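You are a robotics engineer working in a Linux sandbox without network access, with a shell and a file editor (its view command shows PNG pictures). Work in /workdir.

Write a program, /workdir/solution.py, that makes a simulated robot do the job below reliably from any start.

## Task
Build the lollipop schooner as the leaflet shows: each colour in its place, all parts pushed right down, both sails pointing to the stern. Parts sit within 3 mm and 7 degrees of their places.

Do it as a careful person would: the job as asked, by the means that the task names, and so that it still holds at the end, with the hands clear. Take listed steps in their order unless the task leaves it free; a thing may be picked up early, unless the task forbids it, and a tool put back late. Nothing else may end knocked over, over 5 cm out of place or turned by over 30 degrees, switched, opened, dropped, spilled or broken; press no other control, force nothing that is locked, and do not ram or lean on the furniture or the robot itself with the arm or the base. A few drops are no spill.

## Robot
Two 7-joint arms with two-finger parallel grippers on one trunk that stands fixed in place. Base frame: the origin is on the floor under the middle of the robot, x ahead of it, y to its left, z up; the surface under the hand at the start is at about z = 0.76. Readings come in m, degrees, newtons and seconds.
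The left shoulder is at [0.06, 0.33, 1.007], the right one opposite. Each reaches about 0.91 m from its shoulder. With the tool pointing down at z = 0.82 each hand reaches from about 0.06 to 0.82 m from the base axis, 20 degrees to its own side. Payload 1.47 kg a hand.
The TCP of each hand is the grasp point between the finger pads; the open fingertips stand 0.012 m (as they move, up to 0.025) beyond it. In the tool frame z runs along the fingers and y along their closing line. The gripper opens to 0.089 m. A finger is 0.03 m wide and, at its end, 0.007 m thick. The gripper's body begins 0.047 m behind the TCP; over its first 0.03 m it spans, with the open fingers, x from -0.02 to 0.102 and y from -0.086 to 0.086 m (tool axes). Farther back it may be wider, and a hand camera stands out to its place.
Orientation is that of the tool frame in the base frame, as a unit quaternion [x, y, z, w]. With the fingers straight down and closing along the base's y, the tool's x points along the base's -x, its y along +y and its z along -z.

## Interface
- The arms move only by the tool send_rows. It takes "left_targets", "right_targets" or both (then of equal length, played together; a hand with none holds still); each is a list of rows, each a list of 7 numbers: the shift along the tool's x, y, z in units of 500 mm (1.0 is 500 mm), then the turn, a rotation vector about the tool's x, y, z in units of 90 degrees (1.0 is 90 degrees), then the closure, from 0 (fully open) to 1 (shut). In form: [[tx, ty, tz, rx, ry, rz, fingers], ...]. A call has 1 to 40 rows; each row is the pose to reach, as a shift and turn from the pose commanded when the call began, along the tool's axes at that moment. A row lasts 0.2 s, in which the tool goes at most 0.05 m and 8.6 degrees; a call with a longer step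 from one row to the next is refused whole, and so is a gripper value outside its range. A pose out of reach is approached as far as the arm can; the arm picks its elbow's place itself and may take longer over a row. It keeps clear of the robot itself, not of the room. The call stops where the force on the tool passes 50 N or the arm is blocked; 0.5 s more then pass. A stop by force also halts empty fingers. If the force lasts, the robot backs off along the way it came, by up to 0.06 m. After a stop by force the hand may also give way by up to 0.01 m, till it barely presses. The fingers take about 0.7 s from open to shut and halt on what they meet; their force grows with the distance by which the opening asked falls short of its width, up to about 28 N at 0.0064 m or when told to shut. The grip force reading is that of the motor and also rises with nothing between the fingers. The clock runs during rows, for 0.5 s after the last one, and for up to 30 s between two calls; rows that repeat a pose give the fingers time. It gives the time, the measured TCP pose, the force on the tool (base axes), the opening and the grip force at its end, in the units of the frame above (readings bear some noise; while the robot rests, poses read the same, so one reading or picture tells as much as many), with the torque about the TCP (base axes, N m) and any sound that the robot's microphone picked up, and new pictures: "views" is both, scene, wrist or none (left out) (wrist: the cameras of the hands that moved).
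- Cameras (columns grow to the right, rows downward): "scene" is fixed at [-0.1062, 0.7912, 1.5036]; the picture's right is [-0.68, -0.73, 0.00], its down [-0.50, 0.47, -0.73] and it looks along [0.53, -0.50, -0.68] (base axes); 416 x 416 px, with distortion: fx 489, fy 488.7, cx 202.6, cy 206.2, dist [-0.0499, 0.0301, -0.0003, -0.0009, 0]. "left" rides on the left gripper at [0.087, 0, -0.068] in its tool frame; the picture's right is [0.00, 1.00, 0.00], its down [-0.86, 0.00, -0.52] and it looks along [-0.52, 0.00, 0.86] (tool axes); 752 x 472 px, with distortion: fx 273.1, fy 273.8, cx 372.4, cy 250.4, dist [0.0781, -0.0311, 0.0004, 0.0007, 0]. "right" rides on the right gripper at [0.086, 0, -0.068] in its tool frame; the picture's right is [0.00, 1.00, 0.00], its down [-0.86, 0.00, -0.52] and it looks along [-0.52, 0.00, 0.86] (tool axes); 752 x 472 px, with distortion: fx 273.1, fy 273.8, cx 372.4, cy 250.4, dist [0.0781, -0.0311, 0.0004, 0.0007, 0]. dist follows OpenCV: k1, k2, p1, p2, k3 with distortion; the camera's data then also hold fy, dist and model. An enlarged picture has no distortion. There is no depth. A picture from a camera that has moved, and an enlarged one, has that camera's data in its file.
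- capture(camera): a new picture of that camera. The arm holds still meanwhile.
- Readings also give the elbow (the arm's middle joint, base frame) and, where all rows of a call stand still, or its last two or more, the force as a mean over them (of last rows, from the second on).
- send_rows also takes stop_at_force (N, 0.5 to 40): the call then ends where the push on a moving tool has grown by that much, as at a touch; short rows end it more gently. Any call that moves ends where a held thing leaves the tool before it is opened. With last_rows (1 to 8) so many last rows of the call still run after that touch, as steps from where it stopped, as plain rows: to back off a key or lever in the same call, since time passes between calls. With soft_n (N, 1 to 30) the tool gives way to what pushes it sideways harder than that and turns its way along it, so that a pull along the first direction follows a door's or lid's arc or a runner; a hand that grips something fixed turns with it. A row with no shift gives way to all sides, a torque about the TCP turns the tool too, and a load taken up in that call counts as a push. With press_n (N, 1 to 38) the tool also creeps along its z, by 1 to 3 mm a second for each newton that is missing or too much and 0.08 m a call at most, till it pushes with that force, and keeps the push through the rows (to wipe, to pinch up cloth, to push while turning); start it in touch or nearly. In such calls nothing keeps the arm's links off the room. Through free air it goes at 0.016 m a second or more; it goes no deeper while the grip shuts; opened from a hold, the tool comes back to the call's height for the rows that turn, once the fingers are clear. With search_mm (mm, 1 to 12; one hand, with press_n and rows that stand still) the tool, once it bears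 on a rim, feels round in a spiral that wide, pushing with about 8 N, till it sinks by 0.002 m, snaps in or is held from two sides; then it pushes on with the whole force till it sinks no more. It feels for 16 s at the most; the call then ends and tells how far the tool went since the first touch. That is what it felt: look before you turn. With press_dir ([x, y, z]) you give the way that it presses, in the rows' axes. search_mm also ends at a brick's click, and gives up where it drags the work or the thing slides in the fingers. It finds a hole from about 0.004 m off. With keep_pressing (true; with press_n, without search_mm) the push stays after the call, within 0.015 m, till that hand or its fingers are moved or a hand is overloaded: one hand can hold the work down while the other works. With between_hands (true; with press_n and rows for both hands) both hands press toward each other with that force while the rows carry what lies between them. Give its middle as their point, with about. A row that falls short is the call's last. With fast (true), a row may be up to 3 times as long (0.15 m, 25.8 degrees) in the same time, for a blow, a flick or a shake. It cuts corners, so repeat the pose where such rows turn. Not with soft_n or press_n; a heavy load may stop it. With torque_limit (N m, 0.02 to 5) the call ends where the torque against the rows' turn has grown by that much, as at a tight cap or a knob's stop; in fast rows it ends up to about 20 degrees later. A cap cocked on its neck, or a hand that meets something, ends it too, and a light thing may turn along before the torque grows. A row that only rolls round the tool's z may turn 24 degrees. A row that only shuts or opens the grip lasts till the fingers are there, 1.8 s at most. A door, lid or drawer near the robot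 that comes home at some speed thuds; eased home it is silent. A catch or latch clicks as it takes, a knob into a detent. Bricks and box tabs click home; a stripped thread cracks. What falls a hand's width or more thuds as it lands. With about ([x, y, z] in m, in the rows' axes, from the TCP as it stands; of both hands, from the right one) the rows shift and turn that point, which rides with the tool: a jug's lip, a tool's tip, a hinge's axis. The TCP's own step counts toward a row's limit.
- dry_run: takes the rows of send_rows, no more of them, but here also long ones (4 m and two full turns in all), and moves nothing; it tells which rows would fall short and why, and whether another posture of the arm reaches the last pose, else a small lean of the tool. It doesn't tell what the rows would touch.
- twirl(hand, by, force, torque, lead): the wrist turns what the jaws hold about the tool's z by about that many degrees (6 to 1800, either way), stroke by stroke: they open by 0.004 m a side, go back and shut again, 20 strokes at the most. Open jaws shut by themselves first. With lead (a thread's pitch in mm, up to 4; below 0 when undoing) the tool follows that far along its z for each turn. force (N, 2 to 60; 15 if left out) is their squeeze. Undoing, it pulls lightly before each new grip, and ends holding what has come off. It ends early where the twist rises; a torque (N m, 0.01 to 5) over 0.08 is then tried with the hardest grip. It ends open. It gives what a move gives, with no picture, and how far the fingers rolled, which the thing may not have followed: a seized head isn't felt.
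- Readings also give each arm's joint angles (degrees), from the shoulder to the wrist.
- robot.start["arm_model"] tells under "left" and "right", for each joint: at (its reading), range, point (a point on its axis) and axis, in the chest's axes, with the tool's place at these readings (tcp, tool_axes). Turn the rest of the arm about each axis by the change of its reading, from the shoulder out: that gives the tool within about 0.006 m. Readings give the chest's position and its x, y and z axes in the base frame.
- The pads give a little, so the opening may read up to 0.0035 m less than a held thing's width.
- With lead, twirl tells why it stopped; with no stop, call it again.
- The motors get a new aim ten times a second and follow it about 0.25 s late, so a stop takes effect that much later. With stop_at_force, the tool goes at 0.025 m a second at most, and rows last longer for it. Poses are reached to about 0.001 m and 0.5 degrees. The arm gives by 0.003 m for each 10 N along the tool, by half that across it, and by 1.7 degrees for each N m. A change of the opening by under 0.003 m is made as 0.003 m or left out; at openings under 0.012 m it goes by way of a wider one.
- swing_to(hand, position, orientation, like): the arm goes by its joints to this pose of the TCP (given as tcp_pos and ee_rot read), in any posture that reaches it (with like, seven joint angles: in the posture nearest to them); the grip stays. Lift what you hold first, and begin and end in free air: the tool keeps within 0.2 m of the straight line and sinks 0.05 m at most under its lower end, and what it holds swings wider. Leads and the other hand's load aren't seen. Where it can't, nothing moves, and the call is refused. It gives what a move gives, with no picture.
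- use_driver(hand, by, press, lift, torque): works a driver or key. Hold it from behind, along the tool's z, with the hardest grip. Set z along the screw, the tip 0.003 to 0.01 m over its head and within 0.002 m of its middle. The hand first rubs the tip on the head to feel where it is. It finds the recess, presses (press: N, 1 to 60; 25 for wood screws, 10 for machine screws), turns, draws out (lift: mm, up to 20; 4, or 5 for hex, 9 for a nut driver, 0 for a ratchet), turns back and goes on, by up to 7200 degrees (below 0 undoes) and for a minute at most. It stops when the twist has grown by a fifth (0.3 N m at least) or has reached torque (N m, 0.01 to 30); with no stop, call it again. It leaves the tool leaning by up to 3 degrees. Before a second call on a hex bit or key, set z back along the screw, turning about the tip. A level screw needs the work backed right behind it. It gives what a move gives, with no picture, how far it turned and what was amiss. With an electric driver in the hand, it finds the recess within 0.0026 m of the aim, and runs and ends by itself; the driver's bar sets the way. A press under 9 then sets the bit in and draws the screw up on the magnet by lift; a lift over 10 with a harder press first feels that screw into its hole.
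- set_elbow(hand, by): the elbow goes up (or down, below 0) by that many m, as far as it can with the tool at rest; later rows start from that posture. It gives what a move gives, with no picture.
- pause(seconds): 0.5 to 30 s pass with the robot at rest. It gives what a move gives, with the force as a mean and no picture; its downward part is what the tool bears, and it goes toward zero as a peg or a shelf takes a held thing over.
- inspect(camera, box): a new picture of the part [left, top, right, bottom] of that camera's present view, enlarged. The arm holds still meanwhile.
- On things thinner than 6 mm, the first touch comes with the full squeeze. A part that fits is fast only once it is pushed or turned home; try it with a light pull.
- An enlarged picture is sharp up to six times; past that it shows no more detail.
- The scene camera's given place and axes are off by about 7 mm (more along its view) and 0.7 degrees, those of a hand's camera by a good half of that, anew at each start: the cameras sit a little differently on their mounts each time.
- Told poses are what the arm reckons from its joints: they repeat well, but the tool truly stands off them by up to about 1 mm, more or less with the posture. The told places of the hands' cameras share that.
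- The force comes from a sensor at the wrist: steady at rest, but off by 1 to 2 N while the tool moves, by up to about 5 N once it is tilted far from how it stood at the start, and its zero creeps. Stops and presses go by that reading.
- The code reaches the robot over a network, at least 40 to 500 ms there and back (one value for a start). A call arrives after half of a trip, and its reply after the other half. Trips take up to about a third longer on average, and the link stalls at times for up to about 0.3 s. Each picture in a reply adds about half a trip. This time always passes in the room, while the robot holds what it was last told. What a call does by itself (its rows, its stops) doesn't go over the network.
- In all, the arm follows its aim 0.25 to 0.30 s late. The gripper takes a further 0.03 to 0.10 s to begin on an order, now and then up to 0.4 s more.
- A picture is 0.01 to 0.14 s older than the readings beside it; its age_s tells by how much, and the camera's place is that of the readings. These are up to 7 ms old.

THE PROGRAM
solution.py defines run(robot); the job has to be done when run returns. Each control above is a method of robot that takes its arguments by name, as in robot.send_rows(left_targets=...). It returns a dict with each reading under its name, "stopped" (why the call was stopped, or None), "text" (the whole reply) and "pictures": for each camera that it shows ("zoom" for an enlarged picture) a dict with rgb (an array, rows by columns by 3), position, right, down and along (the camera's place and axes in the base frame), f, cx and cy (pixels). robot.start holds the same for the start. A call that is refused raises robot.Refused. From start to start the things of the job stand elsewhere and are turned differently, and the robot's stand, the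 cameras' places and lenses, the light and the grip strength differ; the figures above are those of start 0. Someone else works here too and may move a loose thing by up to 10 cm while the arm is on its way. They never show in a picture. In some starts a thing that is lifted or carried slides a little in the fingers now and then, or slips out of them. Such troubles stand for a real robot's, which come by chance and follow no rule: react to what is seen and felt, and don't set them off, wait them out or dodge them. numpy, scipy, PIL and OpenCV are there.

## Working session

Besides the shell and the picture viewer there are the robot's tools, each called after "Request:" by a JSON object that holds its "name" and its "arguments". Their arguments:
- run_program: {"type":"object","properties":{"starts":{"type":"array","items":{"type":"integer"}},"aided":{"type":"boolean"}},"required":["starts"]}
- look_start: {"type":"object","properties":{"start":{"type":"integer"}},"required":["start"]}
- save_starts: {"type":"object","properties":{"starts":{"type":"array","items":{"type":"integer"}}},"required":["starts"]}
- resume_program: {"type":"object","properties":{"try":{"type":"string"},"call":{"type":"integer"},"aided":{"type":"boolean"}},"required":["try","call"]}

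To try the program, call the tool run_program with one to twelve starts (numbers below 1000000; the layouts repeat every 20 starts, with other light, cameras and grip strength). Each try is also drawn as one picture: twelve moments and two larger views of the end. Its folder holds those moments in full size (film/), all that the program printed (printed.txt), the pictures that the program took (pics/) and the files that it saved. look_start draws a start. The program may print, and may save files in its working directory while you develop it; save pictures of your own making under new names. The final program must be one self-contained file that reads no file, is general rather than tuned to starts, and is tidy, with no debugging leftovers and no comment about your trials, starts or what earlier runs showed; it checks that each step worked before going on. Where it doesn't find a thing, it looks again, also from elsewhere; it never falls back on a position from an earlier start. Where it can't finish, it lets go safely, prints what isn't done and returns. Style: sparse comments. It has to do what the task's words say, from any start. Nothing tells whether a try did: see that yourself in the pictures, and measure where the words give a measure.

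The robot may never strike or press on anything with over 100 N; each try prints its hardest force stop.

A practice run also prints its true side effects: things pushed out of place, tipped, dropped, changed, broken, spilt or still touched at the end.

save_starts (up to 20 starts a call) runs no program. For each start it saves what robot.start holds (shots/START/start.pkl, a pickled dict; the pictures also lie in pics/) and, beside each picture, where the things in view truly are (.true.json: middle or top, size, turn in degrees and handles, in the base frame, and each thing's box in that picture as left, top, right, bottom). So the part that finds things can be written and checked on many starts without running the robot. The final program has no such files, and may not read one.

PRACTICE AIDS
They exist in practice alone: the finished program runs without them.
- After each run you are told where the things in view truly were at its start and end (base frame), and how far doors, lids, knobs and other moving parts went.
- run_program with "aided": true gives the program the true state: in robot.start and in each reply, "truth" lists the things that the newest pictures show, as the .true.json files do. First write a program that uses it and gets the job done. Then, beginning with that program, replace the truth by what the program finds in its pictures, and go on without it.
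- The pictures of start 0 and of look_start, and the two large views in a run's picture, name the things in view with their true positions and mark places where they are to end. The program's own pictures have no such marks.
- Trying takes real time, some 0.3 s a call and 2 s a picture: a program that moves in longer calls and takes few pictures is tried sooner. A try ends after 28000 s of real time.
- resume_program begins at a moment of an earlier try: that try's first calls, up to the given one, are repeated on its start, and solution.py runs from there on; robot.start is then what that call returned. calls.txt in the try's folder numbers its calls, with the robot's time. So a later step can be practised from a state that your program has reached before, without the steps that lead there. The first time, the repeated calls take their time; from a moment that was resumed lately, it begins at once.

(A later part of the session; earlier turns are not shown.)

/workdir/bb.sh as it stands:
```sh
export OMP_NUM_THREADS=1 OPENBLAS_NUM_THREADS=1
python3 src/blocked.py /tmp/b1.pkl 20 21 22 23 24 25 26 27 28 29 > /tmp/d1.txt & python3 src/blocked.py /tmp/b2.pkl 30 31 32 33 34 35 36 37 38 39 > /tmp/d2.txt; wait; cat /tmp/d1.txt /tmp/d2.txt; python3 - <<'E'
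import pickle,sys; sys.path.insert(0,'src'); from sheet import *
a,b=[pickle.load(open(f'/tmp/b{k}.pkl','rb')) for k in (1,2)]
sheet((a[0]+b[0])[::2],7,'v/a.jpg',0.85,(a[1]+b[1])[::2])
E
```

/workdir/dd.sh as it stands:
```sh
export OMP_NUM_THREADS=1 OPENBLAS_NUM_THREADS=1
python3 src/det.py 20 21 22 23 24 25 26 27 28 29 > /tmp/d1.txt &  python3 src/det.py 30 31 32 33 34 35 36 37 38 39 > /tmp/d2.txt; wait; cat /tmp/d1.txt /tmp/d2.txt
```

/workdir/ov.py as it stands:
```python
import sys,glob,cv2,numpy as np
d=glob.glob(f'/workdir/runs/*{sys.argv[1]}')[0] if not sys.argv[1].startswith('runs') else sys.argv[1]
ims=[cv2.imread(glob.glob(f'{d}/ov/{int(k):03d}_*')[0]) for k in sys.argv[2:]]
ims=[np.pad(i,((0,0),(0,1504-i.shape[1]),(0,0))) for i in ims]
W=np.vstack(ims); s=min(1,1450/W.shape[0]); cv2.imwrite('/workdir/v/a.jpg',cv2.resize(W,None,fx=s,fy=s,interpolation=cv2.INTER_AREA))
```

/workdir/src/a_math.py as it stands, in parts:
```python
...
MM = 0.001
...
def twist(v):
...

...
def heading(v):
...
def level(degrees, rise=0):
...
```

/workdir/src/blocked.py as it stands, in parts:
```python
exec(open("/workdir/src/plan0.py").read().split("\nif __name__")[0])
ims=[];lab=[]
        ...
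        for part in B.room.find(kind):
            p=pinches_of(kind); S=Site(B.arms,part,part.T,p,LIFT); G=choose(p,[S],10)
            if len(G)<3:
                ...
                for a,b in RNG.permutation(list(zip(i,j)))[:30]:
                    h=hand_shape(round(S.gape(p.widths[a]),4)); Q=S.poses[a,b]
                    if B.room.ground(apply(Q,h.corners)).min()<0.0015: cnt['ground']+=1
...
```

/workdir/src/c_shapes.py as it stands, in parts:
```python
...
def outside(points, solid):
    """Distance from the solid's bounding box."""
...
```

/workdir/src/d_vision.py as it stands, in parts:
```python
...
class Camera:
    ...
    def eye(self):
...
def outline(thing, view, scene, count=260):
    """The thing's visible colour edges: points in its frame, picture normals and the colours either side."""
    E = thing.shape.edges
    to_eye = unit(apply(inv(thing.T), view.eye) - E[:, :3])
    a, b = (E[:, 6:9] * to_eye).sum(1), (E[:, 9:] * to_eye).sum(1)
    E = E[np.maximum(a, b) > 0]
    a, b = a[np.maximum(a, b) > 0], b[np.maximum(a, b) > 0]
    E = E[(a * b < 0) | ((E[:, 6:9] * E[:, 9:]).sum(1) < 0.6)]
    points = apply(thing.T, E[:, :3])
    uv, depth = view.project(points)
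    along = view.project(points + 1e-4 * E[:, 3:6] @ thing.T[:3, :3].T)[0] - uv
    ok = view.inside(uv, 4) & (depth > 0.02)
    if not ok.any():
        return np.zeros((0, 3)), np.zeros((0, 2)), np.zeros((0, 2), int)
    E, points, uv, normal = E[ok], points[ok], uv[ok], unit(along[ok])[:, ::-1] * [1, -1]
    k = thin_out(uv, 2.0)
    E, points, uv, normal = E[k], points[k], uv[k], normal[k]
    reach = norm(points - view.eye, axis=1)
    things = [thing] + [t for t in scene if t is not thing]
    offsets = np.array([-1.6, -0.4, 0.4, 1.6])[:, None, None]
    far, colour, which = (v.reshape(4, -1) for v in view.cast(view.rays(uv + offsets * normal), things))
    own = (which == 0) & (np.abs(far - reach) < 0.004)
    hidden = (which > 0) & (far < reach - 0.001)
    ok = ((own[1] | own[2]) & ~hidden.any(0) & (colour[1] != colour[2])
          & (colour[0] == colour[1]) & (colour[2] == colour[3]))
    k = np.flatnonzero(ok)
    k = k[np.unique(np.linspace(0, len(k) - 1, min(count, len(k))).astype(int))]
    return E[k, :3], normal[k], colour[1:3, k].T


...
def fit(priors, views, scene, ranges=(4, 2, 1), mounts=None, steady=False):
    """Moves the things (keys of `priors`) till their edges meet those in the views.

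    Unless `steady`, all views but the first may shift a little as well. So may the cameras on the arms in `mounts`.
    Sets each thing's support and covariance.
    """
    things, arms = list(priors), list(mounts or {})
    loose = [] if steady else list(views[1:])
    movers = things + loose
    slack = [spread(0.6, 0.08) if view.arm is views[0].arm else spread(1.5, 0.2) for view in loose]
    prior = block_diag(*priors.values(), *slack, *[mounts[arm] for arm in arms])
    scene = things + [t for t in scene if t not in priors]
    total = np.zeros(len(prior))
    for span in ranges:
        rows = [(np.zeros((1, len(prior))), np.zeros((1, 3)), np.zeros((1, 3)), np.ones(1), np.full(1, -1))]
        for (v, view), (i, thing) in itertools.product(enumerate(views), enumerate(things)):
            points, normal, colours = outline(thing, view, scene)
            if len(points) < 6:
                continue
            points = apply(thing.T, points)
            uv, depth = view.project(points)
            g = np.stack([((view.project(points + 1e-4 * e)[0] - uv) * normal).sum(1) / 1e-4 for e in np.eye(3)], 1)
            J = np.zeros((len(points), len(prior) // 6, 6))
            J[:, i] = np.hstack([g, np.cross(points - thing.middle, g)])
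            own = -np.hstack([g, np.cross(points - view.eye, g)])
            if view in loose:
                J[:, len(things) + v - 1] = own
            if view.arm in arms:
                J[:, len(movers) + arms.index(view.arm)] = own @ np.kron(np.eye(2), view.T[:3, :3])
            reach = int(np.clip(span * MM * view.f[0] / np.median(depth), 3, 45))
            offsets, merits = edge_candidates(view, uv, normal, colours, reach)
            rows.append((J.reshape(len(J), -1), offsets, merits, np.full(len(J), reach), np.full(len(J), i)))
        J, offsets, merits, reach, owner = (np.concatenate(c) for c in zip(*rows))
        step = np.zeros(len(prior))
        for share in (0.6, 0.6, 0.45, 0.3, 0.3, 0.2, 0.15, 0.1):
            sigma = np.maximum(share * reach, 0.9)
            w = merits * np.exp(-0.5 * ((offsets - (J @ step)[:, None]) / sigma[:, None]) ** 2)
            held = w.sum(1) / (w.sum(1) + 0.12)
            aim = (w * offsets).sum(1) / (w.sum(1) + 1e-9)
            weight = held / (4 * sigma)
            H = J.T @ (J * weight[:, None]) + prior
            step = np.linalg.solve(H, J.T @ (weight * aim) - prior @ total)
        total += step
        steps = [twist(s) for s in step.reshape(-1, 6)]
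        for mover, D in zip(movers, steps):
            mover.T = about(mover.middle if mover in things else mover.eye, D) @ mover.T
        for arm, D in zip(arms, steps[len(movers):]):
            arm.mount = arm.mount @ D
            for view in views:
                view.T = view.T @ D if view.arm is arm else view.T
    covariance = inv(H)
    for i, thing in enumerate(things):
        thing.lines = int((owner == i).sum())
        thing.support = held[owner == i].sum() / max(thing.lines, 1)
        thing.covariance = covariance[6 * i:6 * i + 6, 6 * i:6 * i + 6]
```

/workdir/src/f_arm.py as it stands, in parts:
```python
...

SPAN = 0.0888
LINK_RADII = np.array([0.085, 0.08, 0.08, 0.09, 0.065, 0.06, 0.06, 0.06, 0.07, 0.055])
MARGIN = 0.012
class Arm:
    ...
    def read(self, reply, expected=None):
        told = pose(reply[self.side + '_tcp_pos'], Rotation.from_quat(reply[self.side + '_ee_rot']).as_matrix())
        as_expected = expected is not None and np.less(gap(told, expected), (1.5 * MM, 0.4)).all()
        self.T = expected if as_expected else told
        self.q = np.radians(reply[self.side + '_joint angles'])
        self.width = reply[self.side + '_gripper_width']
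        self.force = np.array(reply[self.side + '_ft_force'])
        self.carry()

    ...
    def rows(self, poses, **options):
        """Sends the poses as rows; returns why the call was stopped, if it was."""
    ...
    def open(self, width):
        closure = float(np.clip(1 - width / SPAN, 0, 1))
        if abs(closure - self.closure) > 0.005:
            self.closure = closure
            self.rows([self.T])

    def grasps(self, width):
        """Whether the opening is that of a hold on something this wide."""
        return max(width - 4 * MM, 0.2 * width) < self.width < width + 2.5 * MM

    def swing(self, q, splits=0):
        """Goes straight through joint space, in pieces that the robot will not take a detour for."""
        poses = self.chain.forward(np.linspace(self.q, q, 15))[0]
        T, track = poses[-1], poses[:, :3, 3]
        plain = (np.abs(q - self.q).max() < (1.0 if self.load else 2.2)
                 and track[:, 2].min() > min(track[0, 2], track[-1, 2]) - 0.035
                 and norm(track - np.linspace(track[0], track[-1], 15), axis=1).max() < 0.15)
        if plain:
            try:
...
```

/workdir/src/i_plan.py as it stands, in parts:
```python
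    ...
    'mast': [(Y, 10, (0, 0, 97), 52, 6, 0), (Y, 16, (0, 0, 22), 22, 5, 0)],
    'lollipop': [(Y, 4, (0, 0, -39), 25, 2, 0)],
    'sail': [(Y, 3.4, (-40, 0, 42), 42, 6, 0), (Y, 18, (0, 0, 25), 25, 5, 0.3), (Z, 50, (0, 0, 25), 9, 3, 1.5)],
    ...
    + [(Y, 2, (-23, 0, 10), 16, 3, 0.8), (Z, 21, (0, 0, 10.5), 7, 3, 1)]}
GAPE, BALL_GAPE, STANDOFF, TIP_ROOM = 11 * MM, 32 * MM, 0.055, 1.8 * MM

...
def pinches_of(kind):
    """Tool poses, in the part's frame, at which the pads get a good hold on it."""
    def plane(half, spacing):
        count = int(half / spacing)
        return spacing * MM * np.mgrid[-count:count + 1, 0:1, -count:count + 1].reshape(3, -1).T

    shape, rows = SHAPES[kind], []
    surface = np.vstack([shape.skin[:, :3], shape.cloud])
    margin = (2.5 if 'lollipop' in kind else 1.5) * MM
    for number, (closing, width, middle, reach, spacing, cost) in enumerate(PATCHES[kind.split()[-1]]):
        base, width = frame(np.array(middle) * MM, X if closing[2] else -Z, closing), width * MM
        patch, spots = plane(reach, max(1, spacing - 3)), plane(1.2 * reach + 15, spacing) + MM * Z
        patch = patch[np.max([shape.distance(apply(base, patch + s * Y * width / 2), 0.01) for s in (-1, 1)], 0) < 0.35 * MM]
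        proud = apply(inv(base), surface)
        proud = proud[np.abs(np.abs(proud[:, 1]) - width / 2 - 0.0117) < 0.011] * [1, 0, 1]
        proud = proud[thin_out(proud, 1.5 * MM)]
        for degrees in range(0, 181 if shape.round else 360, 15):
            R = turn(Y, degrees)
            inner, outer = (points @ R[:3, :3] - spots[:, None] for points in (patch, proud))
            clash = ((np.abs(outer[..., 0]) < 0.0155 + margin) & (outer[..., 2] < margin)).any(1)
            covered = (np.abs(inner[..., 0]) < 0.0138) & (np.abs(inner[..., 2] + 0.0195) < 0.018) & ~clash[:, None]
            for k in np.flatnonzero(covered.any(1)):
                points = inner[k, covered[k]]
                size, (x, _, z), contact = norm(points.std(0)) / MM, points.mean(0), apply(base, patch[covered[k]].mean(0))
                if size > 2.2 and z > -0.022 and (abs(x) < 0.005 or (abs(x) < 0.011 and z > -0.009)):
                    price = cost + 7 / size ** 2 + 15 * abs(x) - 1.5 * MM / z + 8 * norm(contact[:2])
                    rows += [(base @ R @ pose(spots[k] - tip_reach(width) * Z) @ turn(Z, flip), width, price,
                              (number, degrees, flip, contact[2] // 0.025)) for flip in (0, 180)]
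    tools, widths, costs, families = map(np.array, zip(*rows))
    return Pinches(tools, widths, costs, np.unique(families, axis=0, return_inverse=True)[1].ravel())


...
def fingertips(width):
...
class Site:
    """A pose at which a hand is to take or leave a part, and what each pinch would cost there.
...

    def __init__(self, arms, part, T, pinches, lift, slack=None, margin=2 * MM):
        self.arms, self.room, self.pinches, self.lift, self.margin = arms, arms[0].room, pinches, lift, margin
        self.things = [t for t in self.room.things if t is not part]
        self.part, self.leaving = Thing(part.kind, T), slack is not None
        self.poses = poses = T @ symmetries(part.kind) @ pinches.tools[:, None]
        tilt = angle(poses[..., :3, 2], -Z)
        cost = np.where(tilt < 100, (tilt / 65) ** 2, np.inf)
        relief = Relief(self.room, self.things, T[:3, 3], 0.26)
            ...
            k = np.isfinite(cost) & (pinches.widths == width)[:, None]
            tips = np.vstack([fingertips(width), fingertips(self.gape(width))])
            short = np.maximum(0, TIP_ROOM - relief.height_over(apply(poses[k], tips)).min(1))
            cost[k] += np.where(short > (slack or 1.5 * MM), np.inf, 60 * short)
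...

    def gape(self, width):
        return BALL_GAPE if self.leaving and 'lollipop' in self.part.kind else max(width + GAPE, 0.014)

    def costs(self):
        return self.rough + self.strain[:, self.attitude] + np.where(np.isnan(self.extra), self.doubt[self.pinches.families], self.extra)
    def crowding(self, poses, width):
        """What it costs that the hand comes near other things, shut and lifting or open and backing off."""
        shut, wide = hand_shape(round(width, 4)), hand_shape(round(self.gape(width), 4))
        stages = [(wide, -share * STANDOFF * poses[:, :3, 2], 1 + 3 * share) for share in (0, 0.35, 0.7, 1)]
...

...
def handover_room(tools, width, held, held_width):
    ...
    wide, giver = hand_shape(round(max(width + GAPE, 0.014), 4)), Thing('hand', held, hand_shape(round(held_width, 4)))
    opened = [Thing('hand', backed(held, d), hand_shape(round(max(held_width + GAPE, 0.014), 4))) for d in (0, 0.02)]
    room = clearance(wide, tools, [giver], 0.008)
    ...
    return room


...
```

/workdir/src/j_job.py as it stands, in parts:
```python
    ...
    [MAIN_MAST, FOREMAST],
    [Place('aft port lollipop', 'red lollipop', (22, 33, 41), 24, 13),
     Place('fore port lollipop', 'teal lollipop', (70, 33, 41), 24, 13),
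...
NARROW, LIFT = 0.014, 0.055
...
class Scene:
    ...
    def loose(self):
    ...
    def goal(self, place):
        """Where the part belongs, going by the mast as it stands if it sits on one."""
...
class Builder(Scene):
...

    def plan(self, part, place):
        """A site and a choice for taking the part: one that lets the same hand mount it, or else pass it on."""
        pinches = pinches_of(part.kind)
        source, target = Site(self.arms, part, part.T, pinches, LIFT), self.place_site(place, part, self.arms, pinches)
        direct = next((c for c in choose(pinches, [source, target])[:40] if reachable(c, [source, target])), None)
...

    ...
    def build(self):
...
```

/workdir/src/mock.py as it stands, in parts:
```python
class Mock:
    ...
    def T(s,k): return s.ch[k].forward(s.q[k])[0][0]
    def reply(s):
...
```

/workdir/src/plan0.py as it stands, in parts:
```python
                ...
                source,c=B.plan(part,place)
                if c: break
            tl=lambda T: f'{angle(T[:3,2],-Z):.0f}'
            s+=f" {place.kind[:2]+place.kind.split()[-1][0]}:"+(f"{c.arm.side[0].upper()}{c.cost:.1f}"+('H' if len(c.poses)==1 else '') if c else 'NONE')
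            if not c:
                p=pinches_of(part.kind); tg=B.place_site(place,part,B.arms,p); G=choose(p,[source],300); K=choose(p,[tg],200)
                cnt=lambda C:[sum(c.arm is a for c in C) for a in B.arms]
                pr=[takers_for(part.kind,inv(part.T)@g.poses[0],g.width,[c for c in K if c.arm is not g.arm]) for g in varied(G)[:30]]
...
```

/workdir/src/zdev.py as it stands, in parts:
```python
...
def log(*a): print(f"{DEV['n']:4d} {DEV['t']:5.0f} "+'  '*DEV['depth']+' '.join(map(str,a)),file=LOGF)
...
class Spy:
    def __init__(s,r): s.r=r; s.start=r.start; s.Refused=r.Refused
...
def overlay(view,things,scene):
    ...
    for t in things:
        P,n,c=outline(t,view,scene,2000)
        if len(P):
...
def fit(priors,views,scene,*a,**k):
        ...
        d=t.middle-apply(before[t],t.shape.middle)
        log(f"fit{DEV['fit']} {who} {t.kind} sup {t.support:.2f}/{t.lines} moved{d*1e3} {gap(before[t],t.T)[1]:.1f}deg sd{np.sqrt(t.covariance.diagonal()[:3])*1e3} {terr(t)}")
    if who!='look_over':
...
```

```bash
cd /workdir; rm hook.py
python3 - <<'E'
import re
s=open('src/i_plan.py').read()
s=s.replace("""    'lollipop': [(Y, 4, (0, 0, -39), 25, 2, 0)],""","""    'lollipop': [(level(90, rise), 26, (0, 0, 0), 3, 3, rise / 40 - 1.5) for rise in (0, 25, 50)] + [(Y, 4, (0, 0, -39), 25, 3, 0.3)],""")
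s=s.replace("GAPE, BALL_GAPE, STANDOFF, TIP_ROOM = 11 * MM, 32 * MM, 0.055, 1.8 * MM","GAPE, STANDOFF = 10 * MM, 0.055")
s=s.replace("    margin = (2.5 if 'lollipop' in kind else 1.5) * MM\n","    margin = 1.5 * MM\n")
s=s.replace("range(0, 181 if shape.round else 360, 15)","range(0, 181 if shape.round and not closing[2] else 360, 15)")
s=s.replace("if size > 2.2 and","if size > 2.1 and")
s=s.replace("""    def __init__(self, arms, part, T, pinches, lift, slack=None, margin=2 * MM):
        self.arms, self.room, self.pinches, self.lift, self.margin = arms, arms[0].room, pinches, lift, margin
""","""    def __init__(self, arms, part, T, pinches, lift, slack=None, margin=2 * MM):
        self.arms, self.room, self.pinches, self.lift, self.margin = arms, arms[0].room, pinches, lift, margin
        self.gape = 5 * margin
""")
s=s.replace("fingertips(self.gape(width))","fingertips(width + self.gape)").replace("TIP_ROOM - relief","0.9 * margin - relief")
s=s.replace("""    def gape(self, width):
        return BALL_GAPE if self.leaving and 'lollipop' in self.part.kind else max(width + GAPE, 0.014)

""","")
s=s.replace("round(self.gape(width), 4)","round(width + self.gape, 4)")
s=s.replace("max(width + GAPE, 0.014)","width + GAPE").replace("max(held_width + GAPE, 0.014)","held_width + GAPE")
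open('src/i_plan.py','w').write(s)
s=open('src/j_job.py').read()
s=s.replace(", 24, 13)",", 24)")
s=s.replace("""    def plan(self, part, place):""","""    def plan(self, part, place, margin=2 * MM):""").replace("Site(self.arms, part, part.T, pinches, LIFT), self","Site(self.arms, part, part.T, pinches, LIFT, None, margin), self")
open('src/j_job.py','w').write(s)
s=open('src/plan0.py').read()
s=s.replace("""                if c: break
""","""                if c: break
            tight=''
            for part in [] if c else [t for t in B.loose() if t.kind==place.kind]:
                source,c=B.plan(part,place,1.1*MM); tight='t'
                if c: break
""").replace("""+('H' if len(c.poses)==1 else '') if c""","""+('H' if len(c.poses)==1 else '')+tight+('s' if c.width==0.004 else '') if c""")
s=s.replace("""s+=f"[g{cnt(G)} t{cnt(K)} pairs{sum(len(x)>0 for x in pr)} at{(B.goal(place)[:2,3]*100).astype(int)} yaw{heading(B.hull.T[:,0]):.0f}]\"""","""s+=f"(g{len(G)} t{len(K)} p{sum(len(x)>0 for x in pr)})\"""")
open('src/plan0.py','w').write(s)
E
sed -i 's/S.gape(p.widths\[a\])/S.gape+p.widths[a]/; s/p,LIFT); G/p,LIFT,None,1.1*MM); G/' src/blocked.py
python3 - <<'E'
exec(open('/workdir/src/tools.py').read())
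for k in ('red lollipop','rudder','blue pennant'):
    p=pinches_of(k); print(k,[(w,(p.widths==w).sum(),p.costs[p.widths==w].min().round(2)) for w in np.unique(p.widths)])
E
bash pp.sh "20 21 22 23 24 25 26 27 28 29" "30 31 32 33 34 35 36 37 38 39" | sed 's/mam:[^ ]* //g; s/whs:[^ ]* res:[^ ]* //; s/cac:[^ ]* //'
```

```text
red lollipop [(np.float64(0.004), np.int64(1430), np.float64(0.43)), (np.float64(0.026000000000000002), np.int64(850), np.float64(0.61))]
rudder [(np.float64(0.006), np.int64(3216), np.float64(0.97)), (np.float64(0.014), np.int64(5106), np.float64(0.17)), (np.float64(0.024), np.int64(1528), np.float64(0.66)), (np.float64(0.038), np.int64(1832), np.float64(0.78))]
blue pennant [(np.float64(0.002), np.int64(1166), np.float64(1.22)), (np.float64(0.014), np.int64(3310), np.float64(0.27)), (np.float64(0.021), np.int64(1982), np.float64(1.52))]
20 rur:R4.5 lil:R2.9 rel:R1.1Hs tel:L5.3 tel:R3.7Hs rel:R1.1 blp:L1.6 yep:L1.8 25
21 rur:R2.3H lil:L2.7 rel:R3.0 tel:R2.3 tel:L3.6Hs rel:L2.9Hs blp:L2.5 yep:L1.9 22
22 rur:R2.2H lil:L3.7 rel:R3.0 tel:L1.0Hs tel:R3.3 rel:R1.4 blp:NONE(g0 t229 p0) yep:L1.9 23
23 rur:NONE(g327 t223 p0) lil:L3.4 rel:R2.2Hs tel:R3.9 tel:R2.2 rel:R1.7 blp:L1.9 yep:NONE(g0 t229 p0) 26
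24 rur:NONE(g18 t214 p0) lil:L3.7 rel:R4.3 tel:R2.6 tel:R1.4 rel:L0.8Hs blp:L2.1 yep:L1.6 22
25 rur:R4.8 lil:R2.7 rel:R3.1 tel:R1.5Hs tel:R2.0 rel:R0.8Hs blp:R4.8Ht yep:L1.6 29
26 rur:NONE(g57 t203 p0) lil:R3.2 rel:R2.3 tel:R2.9 tel:R2.5 rel:R1.2 blp:L2.1 yep:L2.2 21
27 rur:NONE(g328 t203 p0) lil:R3.1 rel:R1.4 tel:R2.2 tel:R1.3 rel:R2.4 blp:L2.2 yep:L1.7 21
28 rur:R1.3 lil:R3.0 rel:R2.6 tel:R1.3Hs tel:R2.9 rel:R1.7Hs blp:L3.0 yep:L4.1 31
29 rur:R1.9H lil:L3.0 rel:R1.4 tel:R3.5 tel:R1.1 rel:L3.4Hts blp:L1.8 yep:L1.7 22
30 rur:NONE(g321 t212 p0) lil:L4.1 rel:R2.1 tel:R3.8 tel:R1.1Hs rel:R3.3 blp:L1.9 yep:L1.6 30
31 rur:L1.9H lil:R4.5 rel:L0.9Hs tel:R3.5 tel:R1.1 rel:R3.4 blp:L1.9 yep:L1.7 20
32 rur:L1.9H lil:L3.2 rel:R3.1 tel:L1.9Hs tel:R3.9 rel:R1.6 blp:L2.3 yep:L1.9 20
33 rur:R2.5H lil:L4.3 rel:R3.3 tel:R2.5 tel:R2.7 rel:R1.7 blp:L2.1 yep:L2.6 15
34 rur:R4.0 lil:R2.9 rel:R2.5 tel:R2.8Hs tel:L1.8 rel:R1.0Hs blp:L1.7 yep:L2.1 20
35 rur:NONE(g0 t222 p0) lil:L4.1 rel:R2.0 tel:R2.5 tel:R0.9Hs rel:R2.3 blp:L2.1 yep:L2.1 21
36 rur:L2.4H lil:R3.2 rel:R1.2 tel:R2.3 tel:R1.2 rel:R1.2 blp:L1.7 yep:NONE(g0 t219 p0) 18
37 rur:L5.2 lil:R2.9 rel:L1.6 tel:R1.7Hs tel:R2.1 rel:R3.4 blp:L1.9 yep:L1.7 19
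38 rur:L1.5H lil:R3.1 rel:R1.9Hs tel:R2.4 tel:R1.1 rel:R1.5 blp:L2.0 yep:R1.2 30
39 rur:L3.0 lil:L3.8 rel:L6.0 tel:R3.2 tel:R2.2 rel:R1.1 blp:L1.6 yep:L2.3 24
```

```bash
cd /workdir; sed -i "s/sheet((a\[0\]+b\[0\])\[::2\],7,'v\/a.jpg',0.85,(a\[1\]+b\[1\])\[::2\])/sheet((a[0]+b[0]),6,'v\/a.jpg',0.9,(a[1]+b[1]))/" bb.sh; bash bb.sh
```

```text
20 teal lollipop 0 [ 39.35 -24.49  14.6 ] 408 408 {'lollipop board': 29, 'teal lollipop': 26, 'red lollipop': 16, 'ground': 7}
22 blue pennant 0 [-41.94  36.55  -0.02] 444 424 {'rigging board': 30, 'ground': 11, 'hull': 7, 'yellow pennant': 13}
23 yellow pennant 0 [ 16.58 143.63  -2.83] 2 2 {'ground': 2, 'rigging board': 2}
30 teal lollipop 1 [-10.27 -94.2   13.51] 7718 3704 {'ground': 19, 'lollipop board': 29, 'red lollipop': 23}
35 rudder 0 [  32.15 -101.49    7.53] 520 520 {'ground': 11, 'lollipop board': 30, 'teal lollipop': 5, 'red lollipop': 1}
36 yellow pennant 0 [-128.3  -95.2   -1. ] 46 37 {'rigging board': 30, 'ground': 11, 'hull': 5}
```

View /workdir/v/a.jpg

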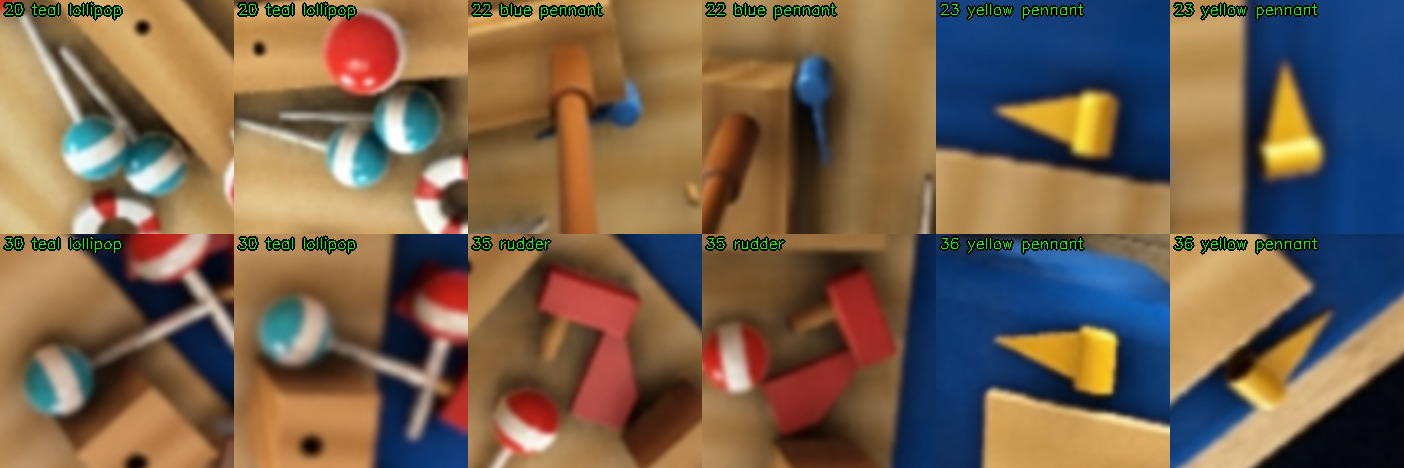

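```bash
cd /workdir; python3 - <<'E'
s=open('src/f_arm.py').read()
s=s.replace("""        self.force = np.array(reply[self.side + '_ft_force'])
""","""        self.force, self.squeeze = np.array(reply[self.side + '_ft_force']), reply[self.side + '_finger_force']
""")
s=s.replace("""        closure = float(np.clip(1 - width / SPAN, 0, 1))
        if abs(closure - self.closure) > 0.005:
            self.closure = closure
            self.rows([self.T])

    def grasps(self, width):
        \"\"\"Whether the opening is that of a hold on something this wide.\"\"\"
        return max(width - 4 * MM, 0.2 * width) < self.width < width + 2.5 * MM
""","""        closure = float(np.clip(1 - width / SPAN, 0, 1))
        change = abs(closure - self.closure) * SPAN
        if 0.4 * MM < change < 3.2 * MM:
            self.open(width + 7 * MM)
        if change > 0.4 * MM:
            self.closure = closure
            if self.rows([self.T]):
                self.rows([self.T])

    def shut(self, width):
        \"\"\"Grips something this wide: a lollipop's ball gently, all else firmly.\"\"\"
        self.open(width - 2.8 * MM if width == BALL else 0)
        return self.grasps(width)

    def grasps(self, width):
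        return max(width - 4 * MM, 0.2 * width) < self.width < width + 2.5 * MM and self.squeeze > 1
""")
s=s.replace("SPAN = 0.0888\n","SPAN, BALL = 0.0888, 26 * MM\n")
open('src/f_arm.py','w').write(s)

s=open('src/d_vision.py').read()
s=s.replace('''"""The thing's visible colour edges: points in its frame, picture normals and the colours either side."""''','''"""The thing's visible colour edges: points in its frame, picture normals, the colours either side and which side is outside."""''')
s=s.replace("return np.zeros((0, 3)), np.zeros((0, 2)), np.zeros((0, 2), int)","return np.zeros((0, 3)), None, None, None")
s=s.replace("return E[k, :3], normal[k], colour[1:3, k].T","return E[k, :3], normal[k], colour[1:3, k].T, 1.0 * (which[1, k] == 0) - (which[2, k] == 0)")
s=s.replace("points, normal, colours = outline(thing, view, scene)","points, normal, colours, outward = outline(thing, view, scene)")
s=s.replace("""    Sets each thing's support and covariance.""","""    Outlines may look a little too wide or narrow. Sets each thing's support and covariance.""")
s=s.replace("prior = block_diag(*priors.values(), *slack, *[mounts[arm] for arm in arms])","prior = block_diag(*priors.values(), *slack, *[mounts[arm] for arm in arms], np.eye(len(things)) / (0.25 * MM) ** 2)")
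s=s.replace("rows.append((J.reshape(len(J), -1), offsets","swell = np.outer(outward * view.f[0] / depth, np.eye(len(things))[i])\n            rows.append((np.hstack([J.reshape(len(J), -1), swell]), offsets")
s=s.replace("J = np.zeros((len(points), len(prior) // 6, 6))","J = np.zeros((len(points), len(movers) + len(arms), 6))")
s=s.replace("""        total += step
        steps = [twist(s) for s in step.reshape(-1, 6)]""","""        total[:-len(things)] += step[:-len(things)]
        steps = [twist(s) for s in step[:-len(things)].reshape(-1, 6)]""")
s=s.replace("        thing.covariance = covariance[6 * i:6 * i + 6, 6 * i:6 * i + 6]\n","        thing.covariance = covariance[6 * i:6 * i + 6, 6 * i:6 * i + 6]\n        thing.swell = step[i - len(things)]\n")
open('src/d_vision.py','w').write(s)
for f in ('src/tools.py','src/zdev.py'):
    s=open(f).read().replace("P,n,c=outline(","P,n,c,_=outline(").replace("sd{np.sqrt(t.covariance.diagonal()[:3])*1e3}","sw{t.swell*1e3:.2f}")
    open(f,'w').write(s)
E
bash dd.sh
```

```text
20 11
21 9
22 9
23 9
24 res 30/7(1,1) 9
25 10
26 9
27 9
28 11
29 9
30 rur 66/6(2,2) 12
31 9
32 10
33 11
34 9
35 10
36 yep 31/9(0,3) 9
37 9
38 cac 29/8(2,-0) yep 28/8(1,3) 9
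39 9
```

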